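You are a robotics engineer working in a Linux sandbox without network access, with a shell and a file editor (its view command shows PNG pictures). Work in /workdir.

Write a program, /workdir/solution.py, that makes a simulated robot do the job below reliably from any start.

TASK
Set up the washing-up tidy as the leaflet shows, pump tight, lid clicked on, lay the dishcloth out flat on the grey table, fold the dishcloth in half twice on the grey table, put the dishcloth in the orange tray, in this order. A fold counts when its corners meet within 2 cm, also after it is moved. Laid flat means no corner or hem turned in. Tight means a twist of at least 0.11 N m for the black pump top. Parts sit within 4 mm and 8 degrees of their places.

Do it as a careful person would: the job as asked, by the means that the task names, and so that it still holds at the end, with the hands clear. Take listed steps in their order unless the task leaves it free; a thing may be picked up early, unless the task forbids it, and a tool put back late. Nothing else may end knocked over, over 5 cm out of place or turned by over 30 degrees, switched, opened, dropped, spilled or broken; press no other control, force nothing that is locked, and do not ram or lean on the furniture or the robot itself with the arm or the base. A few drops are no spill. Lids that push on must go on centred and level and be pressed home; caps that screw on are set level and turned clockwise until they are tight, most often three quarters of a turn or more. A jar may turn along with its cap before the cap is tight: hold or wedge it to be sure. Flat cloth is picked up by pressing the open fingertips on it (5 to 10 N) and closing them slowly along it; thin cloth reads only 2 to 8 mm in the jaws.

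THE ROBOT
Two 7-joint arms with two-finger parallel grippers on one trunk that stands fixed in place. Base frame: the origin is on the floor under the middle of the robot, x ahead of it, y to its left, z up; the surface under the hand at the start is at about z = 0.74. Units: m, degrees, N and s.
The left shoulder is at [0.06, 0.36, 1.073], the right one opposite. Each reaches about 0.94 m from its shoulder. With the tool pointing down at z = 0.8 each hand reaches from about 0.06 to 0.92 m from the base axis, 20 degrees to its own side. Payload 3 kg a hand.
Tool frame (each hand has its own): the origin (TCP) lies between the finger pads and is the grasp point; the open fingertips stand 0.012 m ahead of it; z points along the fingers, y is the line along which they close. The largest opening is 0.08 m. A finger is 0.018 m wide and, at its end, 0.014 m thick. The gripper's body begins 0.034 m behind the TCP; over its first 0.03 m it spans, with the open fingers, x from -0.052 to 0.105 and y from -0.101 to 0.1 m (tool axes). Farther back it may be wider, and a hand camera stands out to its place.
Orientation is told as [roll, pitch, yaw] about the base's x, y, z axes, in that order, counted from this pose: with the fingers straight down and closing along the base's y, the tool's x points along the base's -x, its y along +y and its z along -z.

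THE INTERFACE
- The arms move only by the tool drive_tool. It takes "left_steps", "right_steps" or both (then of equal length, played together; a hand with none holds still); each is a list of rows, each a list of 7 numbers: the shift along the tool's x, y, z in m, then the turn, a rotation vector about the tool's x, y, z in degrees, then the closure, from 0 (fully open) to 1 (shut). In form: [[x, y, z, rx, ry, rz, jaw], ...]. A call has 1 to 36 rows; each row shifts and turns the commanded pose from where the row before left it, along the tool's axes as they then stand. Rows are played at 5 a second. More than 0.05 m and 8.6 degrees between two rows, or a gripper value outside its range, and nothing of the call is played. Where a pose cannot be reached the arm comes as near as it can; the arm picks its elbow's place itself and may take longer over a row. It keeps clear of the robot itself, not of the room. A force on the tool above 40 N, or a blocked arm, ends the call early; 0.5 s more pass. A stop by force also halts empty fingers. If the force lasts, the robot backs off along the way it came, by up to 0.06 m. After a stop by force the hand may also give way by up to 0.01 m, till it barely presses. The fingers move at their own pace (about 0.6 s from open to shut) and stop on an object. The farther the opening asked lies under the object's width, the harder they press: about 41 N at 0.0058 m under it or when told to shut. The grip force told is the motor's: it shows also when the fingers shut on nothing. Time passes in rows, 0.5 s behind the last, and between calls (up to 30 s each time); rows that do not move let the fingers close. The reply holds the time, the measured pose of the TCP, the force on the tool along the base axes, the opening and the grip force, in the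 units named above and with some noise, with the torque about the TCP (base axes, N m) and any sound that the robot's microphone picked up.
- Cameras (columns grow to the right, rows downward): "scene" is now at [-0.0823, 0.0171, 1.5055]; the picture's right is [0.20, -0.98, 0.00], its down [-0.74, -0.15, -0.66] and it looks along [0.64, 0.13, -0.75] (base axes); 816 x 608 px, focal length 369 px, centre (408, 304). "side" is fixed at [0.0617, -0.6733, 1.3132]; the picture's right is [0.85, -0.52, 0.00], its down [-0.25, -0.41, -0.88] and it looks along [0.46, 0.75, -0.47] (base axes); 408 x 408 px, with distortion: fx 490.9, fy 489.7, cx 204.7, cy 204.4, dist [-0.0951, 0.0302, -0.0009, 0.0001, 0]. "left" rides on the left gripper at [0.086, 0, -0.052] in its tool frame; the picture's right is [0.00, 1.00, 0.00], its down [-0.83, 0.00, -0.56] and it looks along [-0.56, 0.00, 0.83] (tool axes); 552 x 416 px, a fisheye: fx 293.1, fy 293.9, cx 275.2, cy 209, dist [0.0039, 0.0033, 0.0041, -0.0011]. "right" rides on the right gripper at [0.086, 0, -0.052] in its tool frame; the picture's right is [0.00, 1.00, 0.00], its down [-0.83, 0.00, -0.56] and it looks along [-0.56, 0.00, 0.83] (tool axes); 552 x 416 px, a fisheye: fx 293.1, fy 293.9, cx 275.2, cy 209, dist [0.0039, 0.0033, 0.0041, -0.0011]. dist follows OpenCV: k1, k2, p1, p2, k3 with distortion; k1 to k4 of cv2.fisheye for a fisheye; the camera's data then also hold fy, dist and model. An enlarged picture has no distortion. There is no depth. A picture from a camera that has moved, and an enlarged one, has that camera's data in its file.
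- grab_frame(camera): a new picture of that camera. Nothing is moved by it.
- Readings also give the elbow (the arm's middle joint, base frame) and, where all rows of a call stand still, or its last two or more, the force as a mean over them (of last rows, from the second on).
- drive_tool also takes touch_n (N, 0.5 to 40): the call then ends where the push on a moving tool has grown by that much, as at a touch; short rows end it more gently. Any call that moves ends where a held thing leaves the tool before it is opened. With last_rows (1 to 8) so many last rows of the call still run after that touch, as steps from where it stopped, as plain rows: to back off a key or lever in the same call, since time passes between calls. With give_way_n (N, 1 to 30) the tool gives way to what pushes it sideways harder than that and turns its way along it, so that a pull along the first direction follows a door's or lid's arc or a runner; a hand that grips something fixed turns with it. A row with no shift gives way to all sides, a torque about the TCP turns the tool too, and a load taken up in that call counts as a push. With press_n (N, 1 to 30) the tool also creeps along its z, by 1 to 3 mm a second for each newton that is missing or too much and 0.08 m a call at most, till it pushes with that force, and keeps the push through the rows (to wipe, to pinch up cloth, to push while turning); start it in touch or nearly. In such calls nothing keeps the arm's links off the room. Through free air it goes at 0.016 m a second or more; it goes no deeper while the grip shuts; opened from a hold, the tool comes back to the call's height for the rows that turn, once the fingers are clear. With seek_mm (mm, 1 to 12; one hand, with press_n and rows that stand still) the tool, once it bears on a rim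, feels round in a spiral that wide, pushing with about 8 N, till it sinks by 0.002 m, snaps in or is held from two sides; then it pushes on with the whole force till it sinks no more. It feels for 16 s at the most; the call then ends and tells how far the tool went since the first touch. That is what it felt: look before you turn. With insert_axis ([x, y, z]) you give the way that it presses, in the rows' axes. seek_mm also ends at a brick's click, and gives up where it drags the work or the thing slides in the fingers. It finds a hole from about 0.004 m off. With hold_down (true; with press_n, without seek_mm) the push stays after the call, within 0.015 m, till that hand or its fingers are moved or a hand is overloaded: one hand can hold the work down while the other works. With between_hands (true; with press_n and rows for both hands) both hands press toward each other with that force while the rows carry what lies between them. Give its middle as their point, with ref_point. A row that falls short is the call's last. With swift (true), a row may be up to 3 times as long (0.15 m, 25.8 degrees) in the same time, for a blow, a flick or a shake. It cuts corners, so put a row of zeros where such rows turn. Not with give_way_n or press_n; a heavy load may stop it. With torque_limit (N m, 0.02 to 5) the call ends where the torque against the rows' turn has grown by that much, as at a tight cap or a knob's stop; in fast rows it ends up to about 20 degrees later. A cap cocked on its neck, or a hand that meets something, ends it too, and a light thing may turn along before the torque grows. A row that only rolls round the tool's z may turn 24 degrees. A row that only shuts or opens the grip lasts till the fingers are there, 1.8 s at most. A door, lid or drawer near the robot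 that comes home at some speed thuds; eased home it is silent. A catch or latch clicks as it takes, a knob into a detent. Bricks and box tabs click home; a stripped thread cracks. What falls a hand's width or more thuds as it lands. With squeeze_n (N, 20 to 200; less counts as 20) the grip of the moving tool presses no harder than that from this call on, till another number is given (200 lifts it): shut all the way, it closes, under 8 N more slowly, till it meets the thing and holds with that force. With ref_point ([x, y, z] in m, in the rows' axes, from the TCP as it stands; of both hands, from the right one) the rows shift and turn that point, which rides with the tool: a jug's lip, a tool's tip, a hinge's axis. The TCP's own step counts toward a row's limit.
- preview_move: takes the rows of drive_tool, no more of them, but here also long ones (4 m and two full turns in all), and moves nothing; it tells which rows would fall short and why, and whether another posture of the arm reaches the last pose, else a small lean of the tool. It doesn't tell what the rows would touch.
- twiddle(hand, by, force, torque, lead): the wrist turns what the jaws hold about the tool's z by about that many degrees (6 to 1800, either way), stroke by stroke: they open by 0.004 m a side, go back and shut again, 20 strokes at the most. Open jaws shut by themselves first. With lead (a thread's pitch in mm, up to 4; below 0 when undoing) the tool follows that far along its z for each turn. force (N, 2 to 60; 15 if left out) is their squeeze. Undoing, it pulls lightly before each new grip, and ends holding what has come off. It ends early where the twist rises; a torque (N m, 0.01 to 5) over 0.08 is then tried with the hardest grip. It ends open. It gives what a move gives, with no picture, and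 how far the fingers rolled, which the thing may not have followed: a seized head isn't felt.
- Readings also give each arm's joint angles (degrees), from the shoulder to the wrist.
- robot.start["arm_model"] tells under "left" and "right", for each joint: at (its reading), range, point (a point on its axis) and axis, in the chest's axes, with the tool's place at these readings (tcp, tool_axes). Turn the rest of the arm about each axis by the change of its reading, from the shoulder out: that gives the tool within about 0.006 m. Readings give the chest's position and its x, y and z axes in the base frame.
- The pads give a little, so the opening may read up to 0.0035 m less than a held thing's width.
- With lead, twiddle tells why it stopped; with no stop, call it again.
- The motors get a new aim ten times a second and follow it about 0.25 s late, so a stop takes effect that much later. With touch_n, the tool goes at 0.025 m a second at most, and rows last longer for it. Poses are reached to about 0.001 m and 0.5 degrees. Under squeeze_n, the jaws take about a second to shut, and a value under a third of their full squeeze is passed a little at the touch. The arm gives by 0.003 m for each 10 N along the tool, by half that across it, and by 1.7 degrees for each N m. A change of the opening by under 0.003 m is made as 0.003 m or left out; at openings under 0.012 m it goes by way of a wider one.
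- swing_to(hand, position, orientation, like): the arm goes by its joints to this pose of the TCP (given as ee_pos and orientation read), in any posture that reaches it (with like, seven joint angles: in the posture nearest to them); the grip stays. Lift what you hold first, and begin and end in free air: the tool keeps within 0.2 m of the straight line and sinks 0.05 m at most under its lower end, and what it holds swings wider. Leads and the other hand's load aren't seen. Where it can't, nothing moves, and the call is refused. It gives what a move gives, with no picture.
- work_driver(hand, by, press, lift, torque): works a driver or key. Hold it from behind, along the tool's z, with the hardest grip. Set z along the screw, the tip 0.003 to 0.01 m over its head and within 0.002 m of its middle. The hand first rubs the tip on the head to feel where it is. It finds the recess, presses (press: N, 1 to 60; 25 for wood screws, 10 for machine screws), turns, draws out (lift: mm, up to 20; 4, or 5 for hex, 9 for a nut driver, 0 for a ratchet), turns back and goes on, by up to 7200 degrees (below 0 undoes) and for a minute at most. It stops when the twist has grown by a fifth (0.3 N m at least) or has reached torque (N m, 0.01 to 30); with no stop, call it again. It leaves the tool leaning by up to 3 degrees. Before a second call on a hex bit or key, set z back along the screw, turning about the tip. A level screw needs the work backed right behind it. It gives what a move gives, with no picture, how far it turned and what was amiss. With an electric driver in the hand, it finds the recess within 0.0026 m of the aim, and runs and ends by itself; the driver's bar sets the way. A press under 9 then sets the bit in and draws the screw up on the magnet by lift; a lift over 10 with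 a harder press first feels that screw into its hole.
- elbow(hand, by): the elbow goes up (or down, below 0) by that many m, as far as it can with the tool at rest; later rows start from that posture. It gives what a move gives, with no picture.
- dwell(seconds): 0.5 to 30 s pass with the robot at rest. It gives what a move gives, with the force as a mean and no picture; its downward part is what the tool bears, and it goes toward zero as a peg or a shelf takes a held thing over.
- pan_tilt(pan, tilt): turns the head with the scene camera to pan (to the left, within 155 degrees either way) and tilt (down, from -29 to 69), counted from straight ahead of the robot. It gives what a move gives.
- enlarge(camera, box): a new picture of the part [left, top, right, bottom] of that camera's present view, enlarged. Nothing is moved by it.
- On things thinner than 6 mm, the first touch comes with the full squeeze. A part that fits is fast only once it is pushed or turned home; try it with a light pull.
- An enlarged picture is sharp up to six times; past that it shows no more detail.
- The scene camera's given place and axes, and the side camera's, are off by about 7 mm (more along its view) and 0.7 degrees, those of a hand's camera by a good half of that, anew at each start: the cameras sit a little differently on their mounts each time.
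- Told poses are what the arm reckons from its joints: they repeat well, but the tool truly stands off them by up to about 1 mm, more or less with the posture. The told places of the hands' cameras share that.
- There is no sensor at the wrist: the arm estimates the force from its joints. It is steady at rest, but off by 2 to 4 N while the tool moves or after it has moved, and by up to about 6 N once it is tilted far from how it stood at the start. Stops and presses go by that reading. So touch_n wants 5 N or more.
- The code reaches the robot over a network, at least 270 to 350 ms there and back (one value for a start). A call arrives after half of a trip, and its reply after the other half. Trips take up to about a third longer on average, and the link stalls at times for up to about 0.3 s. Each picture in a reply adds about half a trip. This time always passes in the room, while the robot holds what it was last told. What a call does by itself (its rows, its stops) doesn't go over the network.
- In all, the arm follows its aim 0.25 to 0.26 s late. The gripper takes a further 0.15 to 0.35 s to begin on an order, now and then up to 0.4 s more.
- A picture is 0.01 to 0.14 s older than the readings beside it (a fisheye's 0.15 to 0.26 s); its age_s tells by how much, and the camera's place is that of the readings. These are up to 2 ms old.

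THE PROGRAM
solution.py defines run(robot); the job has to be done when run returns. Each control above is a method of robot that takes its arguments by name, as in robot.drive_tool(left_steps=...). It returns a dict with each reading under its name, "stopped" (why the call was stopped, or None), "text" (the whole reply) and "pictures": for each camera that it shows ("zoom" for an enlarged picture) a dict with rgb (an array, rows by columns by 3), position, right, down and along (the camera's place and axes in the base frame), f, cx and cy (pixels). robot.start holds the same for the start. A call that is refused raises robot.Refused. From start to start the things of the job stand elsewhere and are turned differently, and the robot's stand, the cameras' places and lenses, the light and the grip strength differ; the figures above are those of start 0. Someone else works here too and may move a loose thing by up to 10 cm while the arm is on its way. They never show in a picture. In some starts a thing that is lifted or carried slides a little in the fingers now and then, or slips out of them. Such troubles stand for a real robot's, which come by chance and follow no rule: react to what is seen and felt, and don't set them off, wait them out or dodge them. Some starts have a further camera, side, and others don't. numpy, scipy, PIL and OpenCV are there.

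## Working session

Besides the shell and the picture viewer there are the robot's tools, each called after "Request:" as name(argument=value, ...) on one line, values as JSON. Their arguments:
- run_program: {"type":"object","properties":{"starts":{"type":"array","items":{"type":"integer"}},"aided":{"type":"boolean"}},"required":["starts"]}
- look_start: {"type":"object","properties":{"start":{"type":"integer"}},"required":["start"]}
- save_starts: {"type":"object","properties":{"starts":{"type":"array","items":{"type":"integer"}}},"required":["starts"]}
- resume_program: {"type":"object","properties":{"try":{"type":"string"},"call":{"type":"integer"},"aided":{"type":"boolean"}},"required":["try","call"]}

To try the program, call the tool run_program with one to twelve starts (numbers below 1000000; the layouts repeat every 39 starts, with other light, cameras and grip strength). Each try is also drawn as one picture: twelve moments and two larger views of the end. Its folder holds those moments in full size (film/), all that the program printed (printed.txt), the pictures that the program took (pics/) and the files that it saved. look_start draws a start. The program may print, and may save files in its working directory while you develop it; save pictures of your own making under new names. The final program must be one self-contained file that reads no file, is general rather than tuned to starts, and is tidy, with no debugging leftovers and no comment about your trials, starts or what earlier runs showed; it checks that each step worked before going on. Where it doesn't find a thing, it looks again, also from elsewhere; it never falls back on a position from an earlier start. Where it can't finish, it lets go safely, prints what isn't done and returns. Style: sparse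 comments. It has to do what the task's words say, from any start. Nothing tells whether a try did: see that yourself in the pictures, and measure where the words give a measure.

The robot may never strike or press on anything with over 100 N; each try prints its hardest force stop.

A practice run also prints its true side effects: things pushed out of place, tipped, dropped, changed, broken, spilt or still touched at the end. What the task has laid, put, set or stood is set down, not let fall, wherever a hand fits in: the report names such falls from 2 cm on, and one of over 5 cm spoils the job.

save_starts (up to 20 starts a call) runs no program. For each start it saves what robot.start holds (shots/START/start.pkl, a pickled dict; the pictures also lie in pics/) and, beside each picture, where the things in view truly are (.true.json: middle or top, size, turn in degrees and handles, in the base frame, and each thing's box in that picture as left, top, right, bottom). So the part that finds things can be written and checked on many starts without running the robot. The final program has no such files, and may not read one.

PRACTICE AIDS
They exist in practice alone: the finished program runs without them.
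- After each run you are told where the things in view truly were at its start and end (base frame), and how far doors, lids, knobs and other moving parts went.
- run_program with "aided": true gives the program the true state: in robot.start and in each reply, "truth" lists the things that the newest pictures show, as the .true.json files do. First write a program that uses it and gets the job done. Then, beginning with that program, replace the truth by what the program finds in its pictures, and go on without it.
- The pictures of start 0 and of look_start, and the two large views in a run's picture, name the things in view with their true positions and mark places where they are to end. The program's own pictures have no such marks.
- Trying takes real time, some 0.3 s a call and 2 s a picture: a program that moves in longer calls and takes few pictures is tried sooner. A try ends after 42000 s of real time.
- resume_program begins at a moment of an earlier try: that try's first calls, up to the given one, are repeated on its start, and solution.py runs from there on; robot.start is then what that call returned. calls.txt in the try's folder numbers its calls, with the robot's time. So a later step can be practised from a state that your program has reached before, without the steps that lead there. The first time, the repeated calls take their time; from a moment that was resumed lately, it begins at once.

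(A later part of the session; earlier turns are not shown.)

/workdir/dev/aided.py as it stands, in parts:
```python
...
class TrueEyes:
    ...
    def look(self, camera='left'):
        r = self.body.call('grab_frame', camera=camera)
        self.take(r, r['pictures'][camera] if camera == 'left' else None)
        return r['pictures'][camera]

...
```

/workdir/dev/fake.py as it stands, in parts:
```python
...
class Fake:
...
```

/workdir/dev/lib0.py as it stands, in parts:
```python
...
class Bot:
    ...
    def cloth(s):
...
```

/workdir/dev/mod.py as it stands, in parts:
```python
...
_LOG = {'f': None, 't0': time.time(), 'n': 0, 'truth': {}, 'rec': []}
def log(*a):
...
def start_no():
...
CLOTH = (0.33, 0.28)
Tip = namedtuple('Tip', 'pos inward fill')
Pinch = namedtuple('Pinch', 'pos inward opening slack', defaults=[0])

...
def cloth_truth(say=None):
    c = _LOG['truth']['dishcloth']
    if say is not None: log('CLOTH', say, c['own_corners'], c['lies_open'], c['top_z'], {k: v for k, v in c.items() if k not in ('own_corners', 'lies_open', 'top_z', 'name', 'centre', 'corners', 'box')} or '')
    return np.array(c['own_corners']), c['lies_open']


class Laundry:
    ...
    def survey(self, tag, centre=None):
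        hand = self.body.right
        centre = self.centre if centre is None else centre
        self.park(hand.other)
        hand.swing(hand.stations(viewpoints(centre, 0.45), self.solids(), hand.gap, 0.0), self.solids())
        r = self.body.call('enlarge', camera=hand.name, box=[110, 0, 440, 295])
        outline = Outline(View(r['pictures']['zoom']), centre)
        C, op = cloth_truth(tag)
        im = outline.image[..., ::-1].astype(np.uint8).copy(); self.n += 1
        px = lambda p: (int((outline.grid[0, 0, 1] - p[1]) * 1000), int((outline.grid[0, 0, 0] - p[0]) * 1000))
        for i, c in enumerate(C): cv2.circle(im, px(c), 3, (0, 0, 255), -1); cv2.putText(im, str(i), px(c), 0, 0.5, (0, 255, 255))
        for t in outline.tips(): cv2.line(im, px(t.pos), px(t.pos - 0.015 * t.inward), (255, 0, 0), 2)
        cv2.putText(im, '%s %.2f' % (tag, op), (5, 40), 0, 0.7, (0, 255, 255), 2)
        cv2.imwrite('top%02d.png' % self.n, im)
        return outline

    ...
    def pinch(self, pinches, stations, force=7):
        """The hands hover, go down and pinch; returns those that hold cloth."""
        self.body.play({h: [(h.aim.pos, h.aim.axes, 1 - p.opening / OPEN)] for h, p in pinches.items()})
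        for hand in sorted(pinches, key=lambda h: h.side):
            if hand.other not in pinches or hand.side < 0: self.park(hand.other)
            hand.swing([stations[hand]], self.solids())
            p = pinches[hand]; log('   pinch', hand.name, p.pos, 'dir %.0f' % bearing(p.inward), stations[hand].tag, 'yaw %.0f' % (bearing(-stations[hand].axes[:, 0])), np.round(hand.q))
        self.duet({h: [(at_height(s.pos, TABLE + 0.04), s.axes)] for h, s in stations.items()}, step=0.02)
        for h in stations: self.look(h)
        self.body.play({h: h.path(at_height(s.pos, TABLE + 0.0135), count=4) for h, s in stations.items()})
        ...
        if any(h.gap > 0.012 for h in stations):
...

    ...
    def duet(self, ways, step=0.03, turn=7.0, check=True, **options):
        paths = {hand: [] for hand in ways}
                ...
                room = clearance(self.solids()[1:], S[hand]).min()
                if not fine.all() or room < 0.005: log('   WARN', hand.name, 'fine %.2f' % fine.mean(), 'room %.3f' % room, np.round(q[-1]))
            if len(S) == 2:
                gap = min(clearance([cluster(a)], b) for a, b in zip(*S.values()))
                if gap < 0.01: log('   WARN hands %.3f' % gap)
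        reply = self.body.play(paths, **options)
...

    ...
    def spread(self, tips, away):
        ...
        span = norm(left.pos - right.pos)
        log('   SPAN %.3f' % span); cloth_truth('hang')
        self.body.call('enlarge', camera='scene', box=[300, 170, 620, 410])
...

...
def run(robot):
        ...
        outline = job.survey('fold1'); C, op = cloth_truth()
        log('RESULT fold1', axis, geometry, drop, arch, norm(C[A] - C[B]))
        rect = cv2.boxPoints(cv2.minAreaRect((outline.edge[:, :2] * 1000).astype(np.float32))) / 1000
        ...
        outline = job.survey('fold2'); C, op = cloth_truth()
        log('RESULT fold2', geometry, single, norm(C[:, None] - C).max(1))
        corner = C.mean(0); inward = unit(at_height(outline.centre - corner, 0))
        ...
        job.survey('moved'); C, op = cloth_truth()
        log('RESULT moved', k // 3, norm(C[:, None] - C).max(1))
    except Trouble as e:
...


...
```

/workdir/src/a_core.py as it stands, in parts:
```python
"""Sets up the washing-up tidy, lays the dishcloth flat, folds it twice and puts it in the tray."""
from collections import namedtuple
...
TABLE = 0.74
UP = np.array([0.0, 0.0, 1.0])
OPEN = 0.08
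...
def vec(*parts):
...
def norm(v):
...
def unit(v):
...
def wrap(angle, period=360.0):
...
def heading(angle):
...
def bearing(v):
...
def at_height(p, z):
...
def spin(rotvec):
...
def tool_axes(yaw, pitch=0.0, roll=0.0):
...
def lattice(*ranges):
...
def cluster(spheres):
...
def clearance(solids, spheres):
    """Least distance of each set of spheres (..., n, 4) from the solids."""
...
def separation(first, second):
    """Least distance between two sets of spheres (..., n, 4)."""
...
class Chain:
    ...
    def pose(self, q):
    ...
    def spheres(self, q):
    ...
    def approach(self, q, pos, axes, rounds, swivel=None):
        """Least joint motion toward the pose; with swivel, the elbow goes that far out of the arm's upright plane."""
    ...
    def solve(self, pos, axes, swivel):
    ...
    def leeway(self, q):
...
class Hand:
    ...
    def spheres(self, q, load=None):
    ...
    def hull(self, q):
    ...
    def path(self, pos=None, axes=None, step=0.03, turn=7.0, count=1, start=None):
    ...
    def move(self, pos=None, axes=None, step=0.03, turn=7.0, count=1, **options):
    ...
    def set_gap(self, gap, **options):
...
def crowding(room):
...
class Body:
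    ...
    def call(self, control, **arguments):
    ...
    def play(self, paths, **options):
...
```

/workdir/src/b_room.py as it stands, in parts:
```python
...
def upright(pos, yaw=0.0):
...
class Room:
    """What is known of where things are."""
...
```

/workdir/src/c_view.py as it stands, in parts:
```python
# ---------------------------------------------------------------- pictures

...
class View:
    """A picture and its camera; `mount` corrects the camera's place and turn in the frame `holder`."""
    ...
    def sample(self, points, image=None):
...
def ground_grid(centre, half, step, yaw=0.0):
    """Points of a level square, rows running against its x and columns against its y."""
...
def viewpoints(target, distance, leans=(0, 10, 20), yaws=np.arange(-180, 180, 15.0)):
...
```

View /workdir/dev/v/a.png

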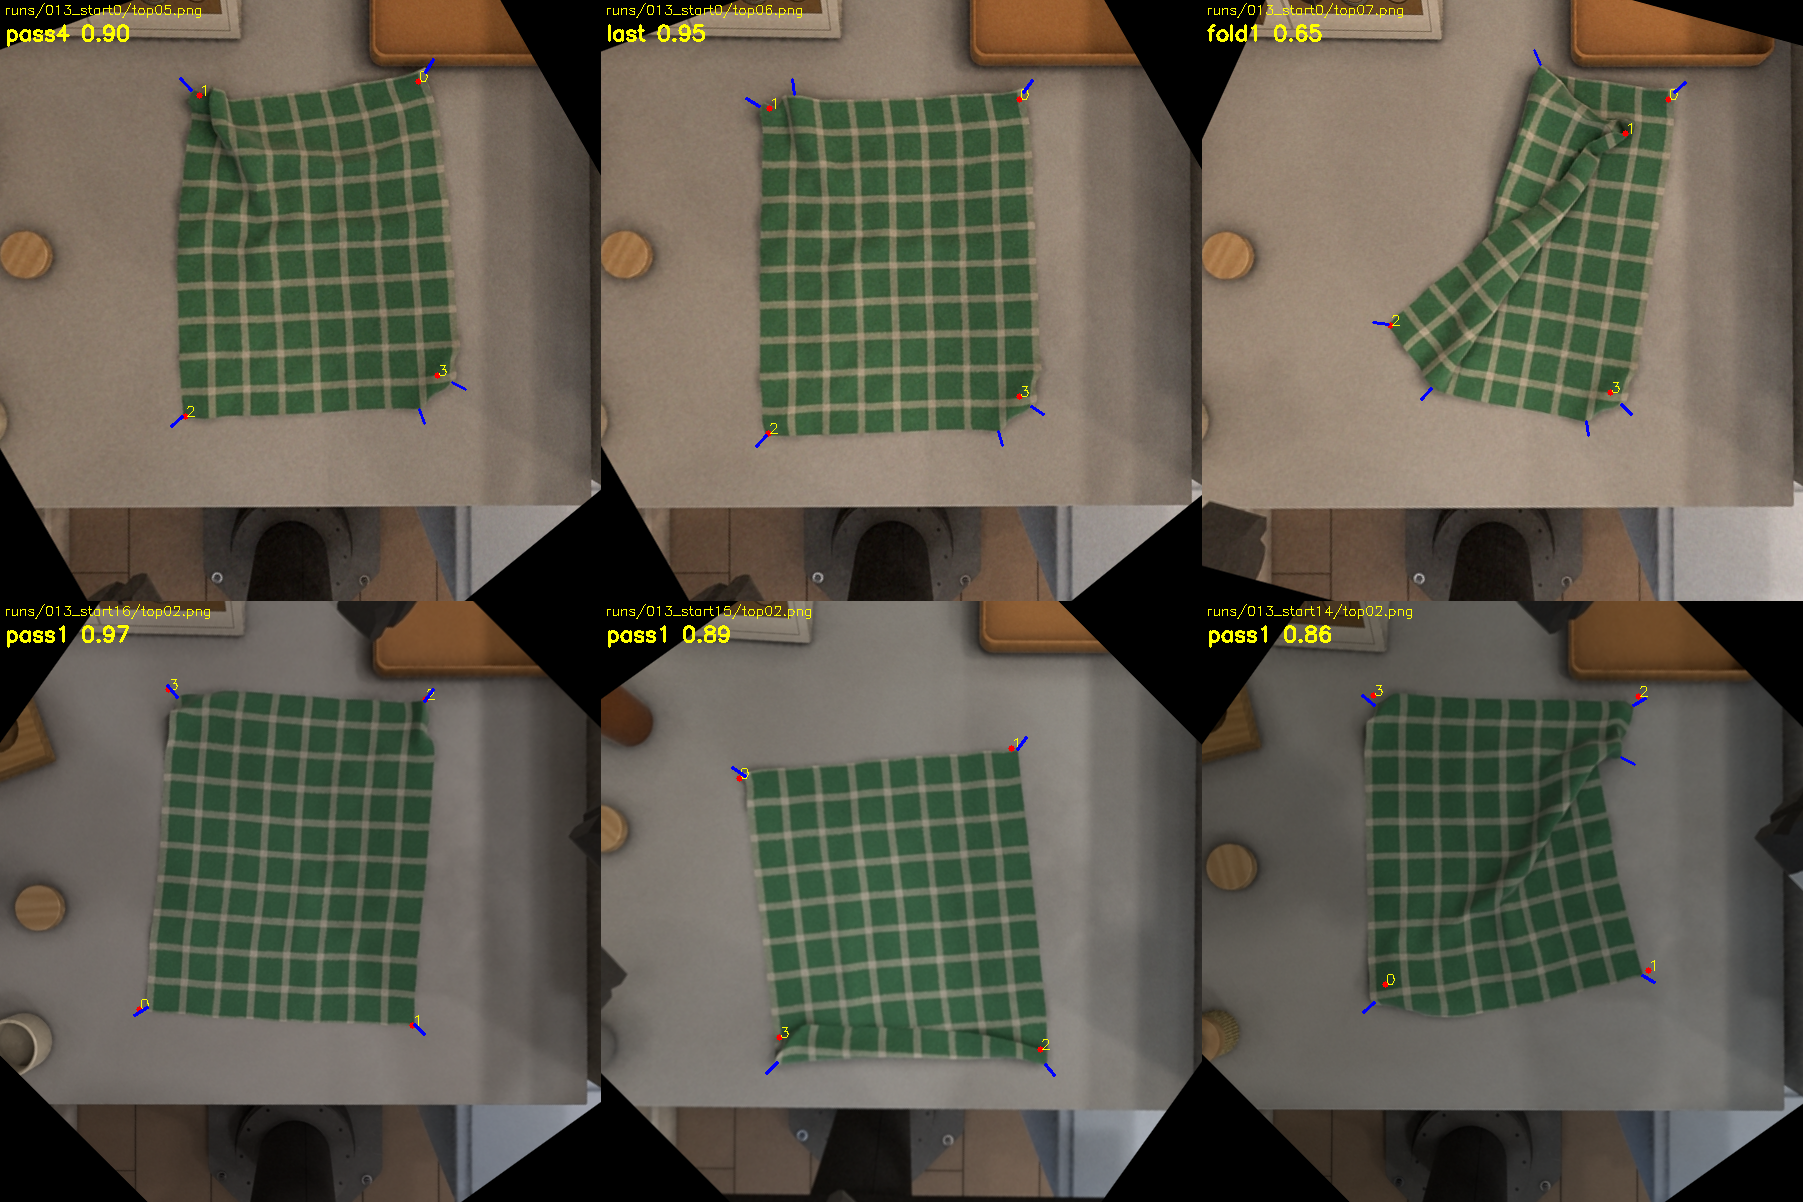

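```bash
cd /workdir; cat > dev/cl1.py <<'EOF'
CLOTH = (0.328, 0.276)
Tip = namedtuple('Tip', 'pos inward fill')
Pinch = namedtuple('Pinch', 'pos inward opening slack', defaults=[0])
Hold = namedtuple('Hold', 'station flip lean')


def disc(radius):
    return cv2.getStructuringElement(cv2.MORPH_ELLIPSE, (2 * radius + 1,) * 2)


class Outline:
    STEP = 0.001

    def __init__(self, view, centre, half=0.3):
        self.grid = ground_grid(at_height(centre, TABLE + 0.003), half, self.STEP)
        self.image = view.sample(self.grid)
        red, green, blue = np.log(cv2.GaussianBlur(self.image, (0, 0), 1.0) + 6).transpose(2, 0, 1)
        tint, warmth = green - (red + blue) / 2, green - red
        grey = (np.abs(tint - 0.015) < 0.05) & (np.abs(warmth) < 0.25) & (green > 3.5)
        tint, warmth = tint - np.median(tint[grey]), warmth - np.median(warmth[grey])
        cells = cv2.morphologyEx(((tint > 0.17) & (warmth > 0.15)).astype(np.uint8), cv2.MORPH_OPEN, disc(1))
        mask = cv2.dilate(cells, disc(10)) & (tint > 0.055) & (warmth > 0.03)
        mask = cv2.morphologyEx(cv2.morphologyEx(mask, cv2.MORPH_CLOSE, disc(4)), cv2.MORPH_OPEN, disc(2))
        contours = cv2.findContours(mask, cv2.RETR_EXTERNAL, cv2.CHAIN_APPROX_NONE)[0]
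        contour = max(contours, key=cv2.contourArea)
        self.mask = cv2.drawContours(np.zeros_like(mask), [contour], 0, 1, -1)
        self.index = contour[:, 0, 1], contour[:, 0, 0]
        self.edge = self.grid[self.index]
        self.area = self.mask.sum() * self.STEP ** 2
        self.centre = self.grid[self.mask > 0].mean(0)

    def tips(self):
        kernel = disc(26).astype(np.float32)
        fill = cv2.filter2D(self.mask.astype(np.float32), -1, kernel / kernel.sum())[self.index]
        tips = []
        for i in np.flatnonzero((fill <= ndimage.minimum_filter1d(fill, 51, mode='wrap')) & (fill < 0.42)):
            near = (self.mask > 0) & (norm(self.grid - self.edge[i]) < 0.04)
            if all(norm(self.edge[i] - tip.pos) > 0.02 for tip in tips):
                tips.append(Tip(self.edge[i], unit(self.grid[near].mean(0) - self.edge[i]), fill[i]))
        return tips

    def quad(self):
        """Corners where straight lines fitted to the four sides meet."""
        rect = cv2.boxPoints(cv2.minAreaRect((self.edge[:, :2] * 1000).astype(np.float32))) / 1000
        lines = []
        for a, b in zip(rect, np.roll(rect, -1, 0)):
            along = unit(b - a)
            out = vec(along[1], -along[0])
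            s, d = (self.edge[:, :2] - a) @ along / norm(b - a), (self.edge[:, :2] - a) @ out
            side = (s > 0.15) & (s < 0.85) & (np.abs(d) < 0.04)
            slope, offset = np.polyfit(s[side], d[side], 1) if side.sum() > 20 else (0, 0)
            lines.append((a + offset * out, b - a + slope * out))
        return np.array([vec(p + u * np.linalg.solve(np.c_[u, -v], q - p)[0], TABLE) for (p, u), (q, v) in zip(lines, lines[1:] + lines[:1])])


def cloth_truth(say=None):
    c = _LOG['truth']['dishcloth']
    if say is not None: log('CLOTH', say, c['own_corners'], c['lies_open'], c['top_z'], {k: v for k, v in c.items() if k not in ('own_corners', 'lies_open', 'top_z', 'name', 'centre', 'corners', 'box')} or '')
    return np.array(c['own_corners']), c['lies_open']


def cloth_axes(hand, pos, inward, lean, flip):
    """Closing along `inward`, leaning about that line; high up, the tool also leans out to spare the arm's reach."""
    inward, lean = np.broadcast_arrays(inward, lean)
    turns = (spin(v.reshape(-1, 3)).reshape(inward.shape + (3, 3)) for v in (lean[..., None] * heading(inward), (inward + flip)[..., None] * UP))
    axes = next(turns) @ next(turns) @ tool_axes(0)
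    wrist = pos - 0.207 * axes[..., 2] - hand.chain.points[0]
    excess = np.clip(norm(wrist) - 0.755, 0, 0.1) * np.clip((pos[..., 2] - TABLE - 0.04) / 0.06, 0, 1)
    return spin((300 * excess[..., None] * unit(np.cross(wrist, UP))).reshape(-1, 3)).reshape(axes.shape) @ axes


class Laundry:
    def __init__(self, body, room):
        self.body, self.room = body, room
        self.hands = body.left, body.right
        self.n = 0
        self.lane = room.wall - 0.459 - 0.16
        self.near = max(room.front + 0.012, 0.34)
        self.centre = vec(self.near + 0.165, self.lane, TABLE)
        self.holds = {}

    def solids(self):
        return self.room.solids('cloth')

    def park(self, hand):
        pos = vec(0.4, self.lane + 0.36 * hand.side, 1.08)
        if norm(hand.pos - pos) > 0.03:
            options = [(pos, tool_axes(yaw), abs(yaw) / 50, None) for yaw in (0, -20, 20)]
            hand.swing(hand.stations(options, self.solids(), hand.gap, 0.0), self.solids())

    def look(self, hand, tag=''):
        r = self.body.call('grab_frame', camera=hand.name)
        return View(r['pictures'][hand.name], hand.axes)

    def scene(self, tag):
        self.body.call('enlarge', camera='scene', box=[320, 190, 600, 400]); cloth_truth(tag)

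    def survey(self, tag, centre=None, distance=0.45):
        hand = self.body.right
        centre = self.centre if centre is None else centre
        self.park(hand.other)
        hand.swing(hand.stations(viewpoints(centre, distance), self.solids(), hand.gap, 0.0), self.solids())
        r = self.body.call('enlarge', camera=hand.name, box=[110, 0, 440, 295])
        outline = Outline(View(r['pictures']['zoom']), centre)
        C, op = cloth_truth(tag)
        im = outline.image[..., ::-1].astype(np.uint8).copy(); self.n += 1
        px = lambda p: (int((outline.grid[0, 0, 1] - p[1]) * 1000), int((outline.grid[0, 0, 0] - p[0]) * 1000))
        for i, c in enumerate(C): cv2.circle(im, px(c), 2, (0, 0, 255), -1); cv2.putText(im, str(i), px(c), 0, 0.5, (0, 255, 255))
        cv2.putText(im, '%s %.2f' % (tag, op), (75, 110), 0, 0.7, (0, 255, 255), 2)
        cv2.imwrite('top%02d.png' % self.n, im[70:530, 70:530])
        return outline

    def tray_grips(self, pose):
        ahead = max((s * pose.axes[:, 1] for s in (1, -1)), key=lambda a: a[0])
        return at_height(pose.pos - 0.1185 * ahead, TABLE + 0.02), bearing(ahead)

    def slide_tray(self, goal):
        hand, room = self.body.right, self.room
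        rim, yaw = self.tray_grips(room.things['tray'])
        end, end_yaw = self.tray_grips(goal)
        hand.set_gap(0.03)
        options = [(rim, tool_axes(yaw + turn), cost, None) for turn, cost in ((-90, 0), (90, 1))]
        station = hand.swing(hand.stations(options, room.solids('cloth', 'tray'), 0.03, 0.07), room.solids('cloth'))
        hand.move(station.pos, touch_n=8)
        hand.set_gap(0)
        hand.move(end, spin((end_yaw - yaw) * UP) @ station.axes, step=0.02, turn=3)
        hand.set_gap(0.03)
        hand.move(hand.pos + 0.1 * UP)
        room.things['tray'] = goal

    def plan(self, pinches, courses):
        """Postures from which the hands can pinch and then follow their courses of (position, closing direction)."""
        solids, plans = self.solids(), []
        for hand, pinch in pinches.items():
            low = at_height(pinch.pos, TABLE + 0.021)
            styles = lattice([-90, 90], np.arange(-pinch.slack, pinch.slack + 1, 15), [0, -15, 15, -30, 30])
            options = [(low, axes, (abs(skew) + abs(lean)) / 15, (flip, lean)) for (flip, skew, lean), axes
                       in zip(styles, cloth_axes(hand, low, pinch.inward + styles[:, 1], styles[:, 2], styles[:, 0]))]
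            stations = hand.stations(options, solids, pinch.opening, 0.07, alone=True)[:50]
            holds = [Hold(s, s.tag[0], lean) for s in stations for lean in (0, -15, 15, -30, 30) if abs(lean - s.tag[1]) <= (30 if pinch.slack else 15)]
            if not holds:
                return 99, None
            pos, inward = (np.array(column)[:, None] for column in zip(*courses[hand]))
            axes = cloth_axes(hand, pos, inward, np.array([h.lean for h in holds]), np.array([h.flip for h in holds]))
            axes = np.concatenate([[[h.station.axes for h in holds]], axes])
            pos = np.broadcast_to(np.concatenate([[[low]], pos]), axes.shape[:-1])
            q, fine = hand.chain.follow(np.array([h.station.q for h in holds]), pos, axes)
            hulls = hand.hull(q[::2])
            room = clearance(solids[1:], hulls).min(0)
            cost = (np.array([h.station.cost + (abs(h.lean) + abs(h.lean - h.station.tag[1])) / 30 for h in holds]) + crowding(room / 2)
                    + np.maximum(20 - hand.chain.leeway(q).min(0), 0) / 10 + np.maximum(50 - q[..., 3].min(0), 0) / 6
                    + 20 * (1 - fine.mean(0)) + 20 * ~fine.all(0) + 20 * (room < 0.003))
            keep = np.argsort(cost)[:40]
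            plans.append(([holds[i] for i in keep], cost[keep], hulls[::2, keep]))
        if len(plans) == 1:
            return plans[0][1][0], {hand: plans[0][0][0] for hand in pinches}
        (firsts, first_cost, first_hulls), (seconds, second_cost, second_hulls) = plans
        apart = np.array([separation(first_hulls[:, i, None], second_hulls).min(0) for i in range(len(firsts))])
        cost = first_cost[:, None] + second_cost + crowding(apart / 2) + 40 * (apart < 0.004)
        i, j = np.unravel_index(cost.argmin(), cost.shape)
        return cost[i, j], dict(zip(pinches, (firsts[i], seconds[j])))

    def pinch(self, pinches, holds, force=7):
        """The hands hover, go down and pinch; returns those that hold cloth."""
        self.holds = holds
        self.body.play({h: [(h.aim.pos, h.aim.axes, 1 - p.opening / OPEN)] for h, p in pinches.items()})
        middle = np.mean([p.pos for p in pinches.values()], 0)
        for hand in sorted(pinches, key=lambda h: h.side):
            if hand.other not in pinches or hand.side < 0: self.park(hand.other)
            station = holds[hand].station
            aside = station.above + 0.04 * unit(at_height(station.pos - middle, 0)) + 0.02 * UP
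            q = hand.chain.approach(station.q, aside, station.axes, 5)
            if norm(hand.chain.pose(q)[0] - aside) < 0.001 and q[3] > 30:
                station = station._replace(above=aside, q=q)
            hand.swing([station], self.solids())
            p = pinches[hand]; log('   pinch', hand.name, p.pos, 'dir %.0f' % p.inward, station.tag, holds[hand].lean, 'yaw %.0f' % (bearing(-station.axes[:, 0])), np.round(hand.q))
        self.duet({h: [(s.above, s.axes), (at_height(s.pos, TABLE + 0.03), s.axes)] for h, (s, _, _) in holds.items()}, step=0.025)
        self.body.play({h: h.path(at_height(s.pos, TABLE + 0.0135 + 0.009 * norm(s.axes[:2, 2]) + self.thick), count=4) for h, (s, _, _) in holds.items()})
        self.body.play({h: h.path(count=3) + [(h.aim.pos, h.aim.axes, 1.0)] for h in holds}, press_n=force)
        if any(h.gap > 0.014 for h in holds):
            self.body.play({h: h.path(count=2) for h in holds})
        log('   HELD', [h.gap for h in holds])
        return [h for h in holds if h.gap > 0.0008]
    thick = 0

    def follow(self, courses, tilt=np.zeros(3), **options):
        return self.duet({h: [(p, spin(tilt) @ cloth_axes(h, p, b, self.holds[h].lean, self.holds[h].flip)) for p, b in course]
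                          for h, course in courses.items()}, **options)

    def duet(self, ways, step=0.03, turn=7.0, check=True, **options):
        paths = {hand: [] for hand in ways}
        for goals in zip(*ways.values()):
            starts = {hand: paths[hand][-1] if paths[hand] else hand.aim for hand in ways}
            count = max(len(hand.path(*goal, step, turn, start=starts[hand])) for hand, goal in zip(ways, goals))
            for hand, goal in zip(ways, goals):
                paths[hand] += hand.path(*goal, step, turn, count, starts[hand])
        Q = {}
        if check:
            S = {}
            for hand, poses in paths.items():
                q, fine = hand.chain.follow(hand.q, np.array([p[0] for p in poses]), np.array([p[1] for p in poses]))
                S[hand] = hand.spheres(q); Q[hand] = q[-1]
                room = clearance(self.solids()[1:], S[hand]).min()
                if not fine.all() or room < 0.005: log('   WARN', hand.name, 'fine %.2f' % fine.mean(), 'room %.3f' % room, np.round(q[-1]))
            if len(S) == 2:
                gap = min(clearance([cluster(a)], b) for a, b in zip(*S.values()))
                if gap < 0.01: log('   WARN hands %.3f' % gap)
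        reply = self.body.play(paths, **options)
        for h, q in Q.items():
            if np.abs(q - h.q).max() > 6 and not reply['stopped']: log('   DRIFT', h.name, np.round(q), np.round(h.q))
        return reply

    def let_go(self, shifts, opening, **options):
        """Opens by degrees while each hand shifts, so that the finger on the cloth's side stays where it is."""
        shares = np.linspace(0, 1, 5)
        self.body.play({h: [(h.aim.pos + lagging * shift, h.aim.axes, 1 - max(share * opening, 0.014) / OPEN)
                            for lagging, share in zip(shares, [*shares[1:], 1])] for h, shift in shifts.items()}, **options)

    def rise(self, hands):
        middle = np.mean([h.aim.pos for h in hands], 0)
        self.duet({h: [(at_height(h.aim.pos, max(h.aim.pos[2] + 0.02, TABLE + 0.06)), None),
                       (at_height(h.aim.pos + 0.02 * unit(h.aim.pos - middle), max(h.aim.pos[2] + 0.04, TABLE + 0.11)), None)] for h in hands}, check=False)

    def laying(self, depth, away):
        far = min(self.room.front + 0.44, 0.815)
        start, end = (self.near - 0.05, self.near + depth) if away else (min(far - 0.02, self.near + depth + 0.11), self.near + 0.035)
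        over_edge = away and start < self.room.front - 0.02
        profile = [(0, depth + 0.05), (0, depth - 0.04), (0.25, 0.6 * depth), (0.6, 0.33 * depth), (0.9, 0.06), (1, 0.036)] if over_edge else [
            (0, depth + 0.05), (0.08, depth + 0.005), (0.35, 0.72 * depth), (0.62, 0.42 * depth), (0.9, 0.07), (1, 0.036)]
        return [vec(start + s * (end - start), self.lane, TABLE + h) for s, h in profile]

    def plan_spread(self, tips, centre, inset, opening, edge):
        left, right = self.hands
        pinches = {h: Pinch(t.pos + inset * t.inward, bearing(t.inward), opening, 45) for h, t in zip(self.hands, tips)}
        across = pinches[left].pos - pinches[right].pos
        middle = at_height(pinches[right].pos + across / 2, TABLE + 0.1)
        swing, span = wrap(90 - bearing(across)), norm(across)
        if abs(swing) > 115:
            return 99, None
        away = (centre - middle) @ np.cross(across, UP) < 0
        way = self.laying(sum(CLOTH) - edge - 0.03, away)
        top = vec(np.clip(way[0][0], 0.42, 0.68), self.lane + 0.015, 1.1)
        closing, lifts, courses = {}, {}, {}
        for hand, pinch in pinches.items():
            closing[hand] = pinch.inward + swing + wrap(-hand.side * (135 if away else 45) - pinch.inward - swing)
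            lifts[hand] = [(middle + s * (top - middle) + hand.side * spin(s * swing * UP) @ across / 2 * (1 - 0.08 * min(4 * s, 1)), pinch.inward + s * swing) for s in np.linspace(0, 1, 9)]
            out = vec(0, hand.side * (edge - 0.05) / 2, 0)
            courses[hand] = (lifts[hand] + [(top + out, b) for b in np.linspace(pinch.inward + swing, closing[hand], 6)]
                             + [(p + out, closing[hand]) for p in way + [at_height(way[-1], TABLE + 0.02)]])
        cost, holds = self.plan(pinches, courses)
        return cost + 2 * (not away), (pinches, holds, lifts, top, closing, away)

    def spread(self, plan, jog):
        left, right = self.hands
        pinches, holds, lifts, top, closing, away = plan
        opening = pinches[left].opening
        held = self.pinch(pinches, holds)
        if len(held) < 2:
            self.let_go({h: np.zeros(3) for h in pinches}, opening); self.rise(self.hands)
            return
        self.follow(lifts, step=0.045, turn=8.4)
        if min(left.gap, right.gap) > 0.0008:
            if norm(left.pos - right.pos) < 0.19:
                self.duet({h: [(top + vec(0, 0.1 * h.side, 0), None)] for h in pinches}, step=0.004, touch_n=5)
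            if norm(left.pos - right.pos) > 0.18:
                self.follow({h: [(h.aim.pos, b) for b in np.linspace(lifts[h][-1][1], closing[h], 3)[1:]] for h in pinches}, turn=8.4)
                self.duet({h: [(top + vec(0, 0.21 * h.side, 0), None)] for h in pinches}, step=0.0035, touch_n=5, check=False)
        span = norm(left.pos - right.pos)
        log('   SPAN %.3f' % span, 'away' if away else 'toward'); self.scene('hang')
        depth = 0.2 if span > 0.325 else CLOTH[1] - 0.03 if span > 0.252 - 0.01 * (jog > 0) else CLOTH[0] - 0.03
        self.follow({h: [(p + vec(0, (span / 2 - 0.002) * h.side, 0), closing[h]) for p in self.laying(depth, away)] for h in pinches}, step=0.03)
        for h in pinches: self.look(h)
        cloth_truth('laid')
        low = {h: at_height(h.aim.pos + jog * heading(closing[h]), TABLE + 0.015 + 0.009 * norm(h.axes[:2, 2])) for h in pinches}
        self.duet({h: [(low[h], None)] for h in pinches}, step=0.006, check=False)
        self.let_go({h: -(opening / 2 + 0.004) * heading(closing[h]) for h in pinches}, opening + 0.004, press_n=4)
        self.body.play({h: h.path(h.aim.pos - (jog + 0.002) * heading(closing[h]) + vec(0.01 if away else -0.01, 0, 0), count=4) for h in pinches}, press_n=4)
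        for h in pinches: self.look(h)
        self.rise(self.hands)

    def plan_drape(self, points, inward, opening, length, place, direction, height=0.0, twists=None):
        """Pinch at the points, lift till `length` hangs, and lay it down moving along `direction`, ending over `place`."""
        plans = []
        middle = np.mean(points, 0)
        for hands in (self.hands, self.hands[::-1]):
            for swing in twists or {wrap(direction - inward), wrap(direction - inward + 180)}:
                if abs(swing) > 125 and not twists: continue
                ahead = heading(direction)
                high = length + 0.035 + height
                start, top = at_height(middle, TABLE + high), at_height(place - (length + 0.035) * ahead, TABLE + high)
                way = [(at_height(middle, TABLE + z), 0) for z in (0.05, 0.5 * high)] + [(start + s * (top - start), s * swing) for s in np.linspace(0, 1, 7)]
                way += [(at_height(place - back * ahead, TABLE + z), swing) for back, z in (
                    (length + 0.025, length + 0.015), (0.68 * length, 0.62 * length), (0.35 * length, 0.3 * length + 0.01), (0.02, 0.034), (0, 0.03))]
                pinches = {h: Pinch(p, inward, opening) for h, p in zip(hands, points)}
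                courses = {h: [(p + spin(t * UP) @ (pinch.pos - middle), inward + t) for p, t in way] for h, pinch in pinches.items()}
                cost, holds = self.plan(pinches, courses)
                plans.append((cost + abs(swing) / 90, pinches, holds, courses, direction))
        return min(plans, key=lambda p: p[0]) if plans else (99,)

    def drape(self, plan, force, roll, low):
        cost, pinches, holds, courses, direction = plan
        hands, ahead = list(pinches), heading(direction)
        held = self.pinch(pinches, holds, force)
        if len(held) < len(hands):
            self.let_go({h: np.zeros(3) for h in hands}, pinches[hands[0]].opening, press_n=4); self.rise(hands); return False
        self.follow({h: c[:9] for h, c in courses.items()}, step=0.025)
        self.scene('hang')
        self.follow({h: c[9:] for h, c in courses.items()}, step=0.02)
        self.follow({h: [(at_height(c[-1][0] + 0.005 * ahead, TABLE + low), c[-1][1])] for h, c in courses.items()}, tilt=roll * np.cross(UP, ahead), step=0.01)
        for h in hands: self.look(h)
        cloth_truth('laid')
        self.let_go({h: 0.016 * ahead for h in hands}, 0.03)
        self.rise(hands)
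        return True


def fake_quad(q, stage): return q


def spread_of(C): return norm(C[:, None] - C).max()


def run(robot):
    body, room = Body(robot), Room()
    eyes = TrueEyes(body, room)
    k = STARTS.index(start_no())
    try:
        job = Laundry(body, room)
        job.park(body.left); job.park(body.right); eyes.look('scene')
        home = room.things['tray']
        job.slide_tray(upright((min(room.front + 0.45, 0.825) + 0.12, room.wall - 0.459 - 0.325, TABLE), 90))
        centre = room.cloth[:, :3].mean(0)
        inset, opening, jog = [(0.02, 0.036, 0.0), (0.033, 0.03, 0.012)][k % 2]
        for attempt in range(5):
            outline = job.survey('pass%d' % attempt, centre if attempt == 0 else None)
            C, op = cloth_truth()
            if op >= 0.985 or attempt >= 2 and op >= 0.94 or attempt == 4: break
            tips = outline.tips()
            which = [int(norm((C - t.pos)[:, :2]).argmin()) if norm((C - t.pos)[:, :2]).min() < 0.022 else None for t in tips]
            pairs = []
            for i, a in enumerate(tips):
                for j, b in enumerate(tips[:i]):
                    d = norm(a.pos - b.pos)
                    score = (which[i] is not None) + (which[j] is not None) + 2 * d - a.fill - b.fill
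                    edge = CLOTH[1]
                    if None not in (which[i], which[j]):
                        score += {0: -3, 1: 2, 2: 0, 3: 2}[abs(which[i] - which[j])]
                        if {which[i], which[j]} in ({0, 3}, {1, 2}): edge = CLOTH[0]
                        score -= 30 * (C[which[i], 2] + C[which[j], 2] - 2 * TABLE)
                        if attempt: score -= 0.5 * len({which[i], which[j]} & used)
                    if d > 0.15: pairs.append((score, i, j, edge))
            pairs.sort(reverse=True)
            plans = []
            for score, i, j, edge in pairs[:3]:
                for order in ((i, j), (j, i)):
                    cost, plan = job.plan_spread([tips[n] for n in order], outline.centre, inset, opening, edge)
                    log('   option', [which[n] for n in order], 'score %.2f cost %.1f' % (score, cost))
                    if plan and plan[1]: plans.append((cost - 12 * score, {which[i], which[j]}, plan))
                if plans and min(p[0] for p in plans) + 12 * score < 12: break
            _, used, plan = min(plans, key=lambda p: p[0])
            job.spread(plan, jog)
        log('RESULT flat', k, (inset, opening), attempt, op, norm(C - np.roll(C, 1, 0)))
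        if op < 0.85: return

        # fold 1
        quad = fake_quad(outline.quad(), 0)
        mids = (quad + np.roll(quad, -1, 0)) / 2
        i = int(abs(unit(mids[1] - mids[3])[1]) > abs(unit(mids[0] - mids[2])[1]))
        a, b = mids[i], mids[i + 2]; half = norm(mids[1 - i] - mids[3 - i]) / 2
        edge, opening = [(0.02, 0.03), (0.02, 0.05), (0.035, 0.036)][k % 3]
        roll, low = [(0, 0.022), (20, 0.03)][k // 3 % 2]
        u = unit(b - a)
        single = k in (3, 7, 11)
        plans = []
        for direction in (0,) if single else (60, -60, 120, -120):
            place = vec(job.near + 0.17, job.lane, TABLE) + (half / 2 - opening / 2) * heading(direction)
            plans.append(job.plan_drape([a + edge * u, b - edge * u], bearing(u) + 90, opening, half - opening / 2, place, direction))
            log('   fold1 option', direction, '%.1f' % plans[-1][0])
        plan = min(plans, key=lambda p: p[0])
        if not job.drape(plan, 7, roll, low) and not job.drape(plan, 10, roll, low): return
        outline = job.survey('fold1', distance=0.38); C, op = cloth_truth()
        D = norm(C[:, None] - C) + np.eye(4)
        log('RESULT fold1', k, (edge, opening, roll), plan[4], D.min(1), op, _LOG['truth']['dishcloth']['top_z'])

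        # fold 2
        quad = fake_quad(outline.quad(), (1, plan[4]))
        mids = (quad + np.roll(quad, -1, 0)) / 2
        i = int(norm(mids[1] - mids[3]) < norm(mids[0] - mids[2]))
        a, b = mids[i], mids[i + 2]; half = norm(mids[1 - i] - mids[3 - i]) / 2
        u = unit(b - a)
        opening, force = [(0.04, 7), (0.06, 10), (0.06, 5), (0.05, 10)][k % 4]
        points = [(a + b) / 2] if single else [a + 0.022 * u, b - 0.022 * u]
        job.thick = 0.002
        plans = []
        for direction in (0, 180):
            place = vec(job.near + 0.15, job.lane + 0.06, TABLE) + (half / 2 - opening / 2) * heading(direction)
            plans.append(job.plan_drape(points, bearing(u) + 90, opening, half - opening / 2, place, direction))
            log('   fold2 option', direction, '%.1f' % plans[-1][0])
        plan = min(plans, key=lambda p: p[0])
        if plan[0] > 35:
            single = True; plan = job.plan_drape([(a + b) / 2], bearing(u) + 90, opening, half - opening / 2, place, direction)
        if not job.drape(plan, force, roll, low + 0.004) and not job.drape(plan, 12, roll, low + 0.004): return
        outline = job.survey('fold2', distance=0.34); C, op = cloth_truth()
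        log('RESULT fold2', k, 'single' if single else 'two', (opening, force), '%.3f' % spread_of(C), op, _LOG['truth']['dishcloth']['top_z'])

        # carry
        quad = fake_quad(outline.quad(), (2, plan[4]))
        mids = (quad + np.roll(quad, -1, 0)) / 2
        crease = mids[np.argmax(mids @ heading(plan[4]))]
        inward = unit(quad.mean(0) - crease); length = 2 * norm(quad.mean(0) - crease)
        side = np.cross(UP, inward)
        corner = at_height(C.mean(0), TABLE); diagonal = unit(quad.mean(0) - corner)
        job.thick = 0.005
        kind = k // 2 % 3
        place = vec(job.near + 0.15, job.lane - 0.03, TABLE)
        if kind == 0: points, way, opening, length = [crease + 0.02 * inward], inward, 0.06, length - 0.04
        if kind == 1: points, way, opening, length = [crease + 0.016 * inward + s * side for s in (-0.055, 0.055)], inward, 0.05, length - 0.035
        if kind == 2: points, way, opening, length = [corner + 0.028 * diagonal], diagonal, 0.07, 0.16
        direction = bearing(-way)
        plan = job.plan_drape(points, bearing(way), opening, length, place + 0.05 * heading(direction), direction, twists=[0])
        log('   carry cost %.1f' % plan[0])
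        if job.drape(plan, 10, 0, 0.032):
            job.survey('moved', distance=0.34); C, op = cloth_truth()
            log('RESULT moved', k, kind, '%.3f' % spread_of(C), op, _LOG['truth']['dishcloth']['top_z'])
    except Trouble as e:
        log('TROUBLE', e); print('TROUBLE', e)


STARTS = [11, 9, 0, 10, 12, 15, 16, 19, 14, 7, 4, 17]
EOF
cat > dev/t1.py <<'EOF'
import sys; sys.path.insert(0,'/workdir/dev')
from fake import *
import time
for n in map(int,sys.argv[1:]):
    print('=====',n)
    mod.start_no=lambda:n
    f=Fake(n); f.start['pictures']['zoom']=f.start['pictures']['right']
    orig=f.drive_tool; st={'n':0}
    def dt(**kw):
        if kw.get('touch_n')==5 and len(kw['left_steps'])>14: kw={k:v[:5] for k,v in kw.items() if 'steps' in k}; stop='touch'
        else: stop=None
        r=orig(**kw); r['stopped']=stop
        for h in('left','right'):
            if r[h+'_finger_gap']<0.001: r[h+'_finger_gap']=0.002
        return r
    f.drive_tool=dt
    t=f.T['grey table']['top']; x=max(t[0]-0.3525+0.012,0.34); y=t[1]-0.16
    def rect(c,a,b,d): return np.array([vec(c,TABLE)+i*a/2*heading(d)+j*b/2*heading(d+90) for i,j in((-1,1),(-1,-1),(1,-1),(1,1))])
    flat=rect((x+.165,y),.328,.276,0)
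    def ct(say=None):
        c=f.T['dishcloth']
        if say and say.startswith('pass'): st['n']+=1
        if st['n']<2: return np.array(c['own_corners']),0.3
        if st['n']==2: return flat,0.9
        if say=='fold2' or st.get('f'): st['f']=1; return np.array([[x+0.08,y,TABLE]]*4),0.25
        return flat,0.99
    def tips(self):
        C=ct()[0]; m=C.mean(0)
        return [mod.Tip(at_height(c,TABLE),unit(at_height(m-c,0)),0.25) for c in C]
    O=mod.Outline
    class Out(O):
        def __init__(s,*a):
            O.__init__(s,*a); s.centre=ct()[0].mean(0) if st['n'] else np.array(f.T['dishcloth']['centre'])
    Out.tips=tips; Out.quad=lambda s:None; mod.Outline=Out
    mod.cloth_truth=ct; mod.fake_quad=lambda q,s: flat if s==0 else rect((x+.17,y),.164,.276,s[1]) if s[0]==1 else rect((x+.15,y+.06),.138,.164,s[1])
    t0=time.time(); mod.run(f); print('cpu %.1f'%(time.time()-t0),'sim %.0f'%f.t); mod.Outline=O
EOF
python3 dev/build.py mod src/a_core.py src/b_room.py src/c_view.py dev/aided.py dev/cl1.py; cd dev/v; python3 ../t1.py 11 9 0 10 2>&1 | grep -v "^  #" | cut -c1-200
```

```text
===== 11
   option [3, 2] score 3.88 cost 10.4
   option [2, 3] score 3.88 cost 99.0
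   pinch right [ 0.5434 -0.0305  0.74  ] dir 77 (np.int64(-90), np.int64(-15)) -15 yaw -13 [ -2.  23.  34. 130. -54.  28.  88.]
   pinch left [0.6465 0.1222 0.74  ] dir -136 (np.int64(90), np.int64(0)) -30 yaw -31 [ 19.  33.  -0. 106.   0.  41. -13.]
   WARN hands 0.008
   HELD [0.002, 0.002]
   WARN hands 0.002
   WARN hands 0.004
   SPAN 0.234 away
   option [1, 0] score 4.05 cost 99.0
   option [0, 1] score 4.05 cost 7.3
   pinch right [ 0.3563 -0.1951  0.74  ] dir 40 (np.int64(90), np.int64(15)) 15 yaw 130 [  32.   -7.  -12.  166.   27.   29. -135.]
   pinch left [0.3563 0.0551 0.74  ] dir -40 (np.int64(-90), np.int64(0)) 0 yaw -130 [-23.   4.  63. 157. -11.  22. -80.]
   HELD [0.002, 0.002]
   SPAN 0.264 toward
RESULT flat 0 (0.02, 0.036) 2 0.99 [0.328 0.276 0.328 0.276]
   fold1 option 60 3.4
   fold1 option -60 3.1
   fold1 option 120 3.1
   fold1 option -120 3.3
   pinch right [ 0.505 -0.188  0.74 ] dir 180 (np.int64(-90), np.int64(0)) 0 yaw 90 [ 18.  10.  -1. 144.   0.  25. -74.]
   pinch left [0.505 0.048 0.74 ] dir 180 (np.int64(90), np.int64(0)) 0 yaw -90 [ 32.  17.  -1. 133.   0.  30. -59.]
   HELD [0.002, 0.002]
RESULT fold1 0 (0.02, 0.03, 0) 120 [0.276 0.276 0.276 0.276] 0.99 0.811
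   fold2 option 0 4.7
   fold2 option 180 4.7
   pinch right [ 0.54  -0.122  0.74 ] dir 210 (np.int64(-90), np.int64(0)) 0 yaw 120 [-15.  24.  35. 128. -25.  34. -81.]
   pinch left [ 0.48  -0.018  0.74 ] dir 210 (np.int64(90), np.int64(0)) 0 yaw -60 [ 41.  18.  -0. 132.   0.  30. -19.]
   HELD [0.002, 0.002]
   WARN hands 0.008
RESULT fold2 0 two (0.04, 7) 0.000 0.25 0.811
   carry cost 1.0
   pinch right [ 0.441 -0.01   0.74 ] dir -0 (np.int64(90), np.int64(0)) 0 yaw 90 [ 43.  17.   0. 134.  -0.  29. -47.]
   HELD [0.002]
RESULT moved 0 0 0.000 0.25 0.811
cpu 12.4 sim 166
===== 9
   option [3, 2] score 3.59 cost 46.0
   option [2, 3] score 3.59 cost 99.0
   option [3, 0] score 3.45 cost 46.7
   option [0, 3] score 3.45 cost 99.0
   option [3, 1] score 1.33 cost 10.1
   option [1, 3] score 1.33 cost 99.0
   pinch right [ 0.6537 -0.046   0.74  ] dir 44 (np.int64(-90), np.int64(15)) 30 yaw -46 [ 25.  34.  -1. 103.  19.  50.  56.]
   pinch left [0.7486 0.0671 0.74  ] dir -128 (np.int64(90), np.int64(15)) 15 yaw -53 [ -6.  53.  32.  83. -25.  39. -23.]
   WARN hands 0.003
   HELD [0.002, 0.002]
   WARN hands -0.005
   WARN hands -0.005
   WARN hands 0.003
   SPAN 0.234 away
   option [3, 0] score 3.66 cost 4.6
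   option [0, 3] score 3.66 cost 4.3
   pinch right [0.7112 0.0468 0.74  ] dir -140 (np.int64(-90), np.int64(0)) 0 yaw 130 [  30.   69.   -0.   41.    0.   70. -100.]
   pinch left [0.4338 0.0468 0.74  ] dir -40 (np.int64(90), np.int64(0)) 0 yaw 50 [ 42.   9.   1. 146.  -0.  25.  93.]
   HELD [0.002, 0.002]
   SPAN 0.290 away
RESULT flat 1 (0.033, 0.03) 2 0.99 [0.328 0.276 0.328 0.276]
   fold1 option 60 3.3
   fold1 option -60 3.1
   fold1 option 120 3.1
   fold1 option -120 3.2
   pinch right [ 0.5725 -0.188   0.74  ] dir 180 (np.int64(-90), np.int64(0)) 0 yaw 90 [ 15.  18.  -1. 132.   0.  30. -76.]
   pinch left [0.5725 0.048  0.74  ] dir 180 (np.int64(90), np.int64(0)) 0 yaw -90 [ 28.  24.  -0. 121.   0.  35. -62.]
   HELD [0.002, 0.002]
RESULT fold1 1 (0.02, 0.05, 0) -60 [0.276 0.276 0.276 0.276] 0.99 0.784
   fold2 option 0 4.7
   fold2 option 180 4.6
   pinch right [ 0.6075 -0.122   0.74  ] dir 30 (np.int64(90), np.int64(0)) 0 yaw 120 [-11.  32.  31. 115. -25.  40. -84.]
   pinch left [ 0.5475 -0.018   0.74  ] dir 30 (np.int64(-90), np.int64(0)) 0 yaw -60 [  4.  29.  32. 120. -25.  38.  -7.]
   HELD [0.002, 0.002]
RESULT fold2 1 two (0.06, 10) 0.000 0.25 0.784
   carry cost 0.9
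   pinch right [ 0.5085 -0.01    0.74  ] dir -0 (np.int64(90), np.int64(0)) 0 yaw 90 [ 38.  23.   0. 123.  -0.  34. -52.]
   HELD [0.002]
RESULT moved 1 0 0.000 0.25 0.784
cpu 11.1 sim 170
===== 0
   option [3, 2] score 3.86 cost 46.0
   option [2, 3] score 3.86 cost 99.0
   option [3, 1] score 1.64 cost 47.7
   option [1, 3] score 1.64 cost 99.0
   pinch right [ 0.6775 -0.0024  0.74  ] dir 112 (np.int64(-90), np.int64(0)) 0 yaw 22 [28. 40. -0. 92.  0. 47.  5.]
   pinch left [0.6852 0.1719 0.74  ] dir -107 (np.int64(90), np.int64(0)) 0 yaw -17 [ 14.  33.  -0. 106.   0.  41.  -4.]
   WARN hands -0.019
   HELD [0.002, 0.002]
   WARN hands -0.029
   WARN hands -0.024
   WARN hands 0.007
   SPAN 0.234 away
   option [1, 0] score 4.05 cost 99.0
   option [0, 1] score 4.05 cost 4.4
   pinch right [ 0.4238 -0.1451  0.74  ] dir 40 (np.int64(90), np.int64(0)) 0 yaw 130 [  91.    7.  -62.  155.   15.   22. -115.]
   pinch left [0.4238 0.1051 0.74  ] dir -40 (np.int64(-90), np.int64(0)) 0 yaw -130 [-26.   9.  54. 152. -18.  24. -86.]
   HELD [0.002, 0.002]
   SPAN 0.264 toward
RESULT flat 2 (0.02, 0.036) 2 0.99 [0.328 0.276 0.328 0.276]
   fold1 option 60 3.2
   fold1 option -60 3.0
   fold1 option 120 3.0
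   fold1 option -120 3.1
   pinch right [ 0.5725 -0.123   0.74  ] dir 180 (np.int64(-90), np.int64(0)) 0 yaw 90 [ 22.  20.  -1. 128.   0.  32. -69.]
   pinch left [0.5725 0.083  0.74  ] dir 180 (np.int64(90), np.int64(0)) 0 yaw -90 [ -9.  27.  33. 123. -24.  36. -48.]
   HELD [0.002, 0.002]
RESULT fold1 2 (0.035, 0.036, 0) -60 [0.276 0.276 0.276 0.276] 0.99 0.805
   fold2 option 0 4.4
   fold2 option 180 4.5
   pinch right [ 0.6075 -0.072   0.74  ] dir 30 (np.int64(90), np.int64(0)) 0 yaw 120 [ -5.  34.  31. 110. -26.  42. -80.]
   pinch left [0.5475 0.032  0.74  ] dir 30 (np.int64(-90), np.int64(0)) 0 yaw -60 [ 32.  21.  -0. 127.   0.  32. -28.]
   HELD [0.002, 0.002]
RESULT fold2 2 two (0.06, 5) 0.000 0.25 0.805
   carry cost 5.1
   pinch right [ 0.6105 -0.015   0.74  ] dir 180 (np.int64(-90), np.int64(-15)) -15 yaw 90 [ 31.  30.  -3. 114.  28.  33. -85.]
   pinch left [0.6105 0.095  0.74  ] dir 180 (np.int64(90), np.int64(0)) 0 yaw -90 [ -9.  31.  32. 117. -25.  39. -51.]
   HELD [0.002, 0.002]
RESULT moved 2 1 0.000 0.25 0.805
cpu 11.4 sim 168
===== 10
   option [3, 2] score 3.45 cost 47.5
   option [2, 3] score 3.45 cost 99.0
   option [3, 1] score 0.52 cost 47.4
   option [1, 3] score 0.52 cost 99.0
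   pinch right [0.5619 0.0698 0.74  ] dir 115 (np.int64(-90), np.int64(0)) 0 yaw 25 [ 68.  36. -32. 108.  27.  44.  -4.]
   pinch left [0.5699 0.1626 0.74  ] dir -108 (np.int64(90), np.int64(0)) 0 yaw -18 [ 18.  19.  -1. 130.   0.  31.  -1.]
   WARN hands -0.075
   HELD [0.002, 0.002]
   WARN hands -0.080
   WARN hands -0.074
   SPAN 0.124 toward
   WARN hands -0.065
   option [1, 0] score 4.05 cost 99.0
   option [0, 1] score 4.05 cost 7.3
   pinch right [ 0.3663 -0.1368  0.74  ] dir 40 (np.int64(-90), np.int64(15)) 15 yaw -50 [ 40.  -2. -11. 160.  31.  28.  50.]
   pinch left [0.3663 0.0968 0.74  ] dir -40 (np.int64(-90), np.int64(0)) 0 yaw -130 [ 38.  -0.  -2. 160.  -0.  20. -94.]
   HELD [0.002, 0.002]
   SPAN 0.249 toward
RESULT flat 3 (0.033, 0.03) 2 0.99 [0.328 0.276 0.328 0.276]
   fold1 option 0 2.8
   pinch right [ 0.505 -0.138  0.74 ] dir 180 (np.int64(-90), np.int64(0)) 0 yaw 90 [ 23.  12.  -1. 141.   0.  27. -68.]
   pinch left [0.505 0.098 0.74 ] dir 180 (np.int64(90), np.int64(0)) 0 yaw -90 [ 27.  14.  -1. 138.   0.  28. -64.]
   HELD [0.002, 0.002]
RESULT fold1 3 (0.02, 0.03, 20) 0 [0.276 0.276 0.276 0.276] 0.99 0.805
   fold2 option 0 2.1
   fold2 option 180 2.1
   pinch left [ 0.51 -0.02  0.74] dir 90 (np.int64(-90), np.int64(0)) 0 yaw -0 [ 40.  26.  -0. 119.   0.  36.  40.]
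   HELD [0.002]
RESULT fold2 3 single (0.05, 10) 0.000 0.25 0.805
   carry cost 6.3
   pinch right [ 0.437 -0.015  0.74 ] dir -0 (np.int64(90), np.int64(15)) 0 yaw 90 [ 52.  12. -11. 143.  44.  20. -89.]
   pinch left [0.437 0.095 0.74 ] dir -0 (np.int64(-90), np.int64(0)) -15 yaw -90 [-22.  11.  49. 148. -20.  25. -44.]
   HELD [0.002, 0.002]
RESULT moved 3 1 0.000 0.25 0.805
cpu 7.3 sim 163
```

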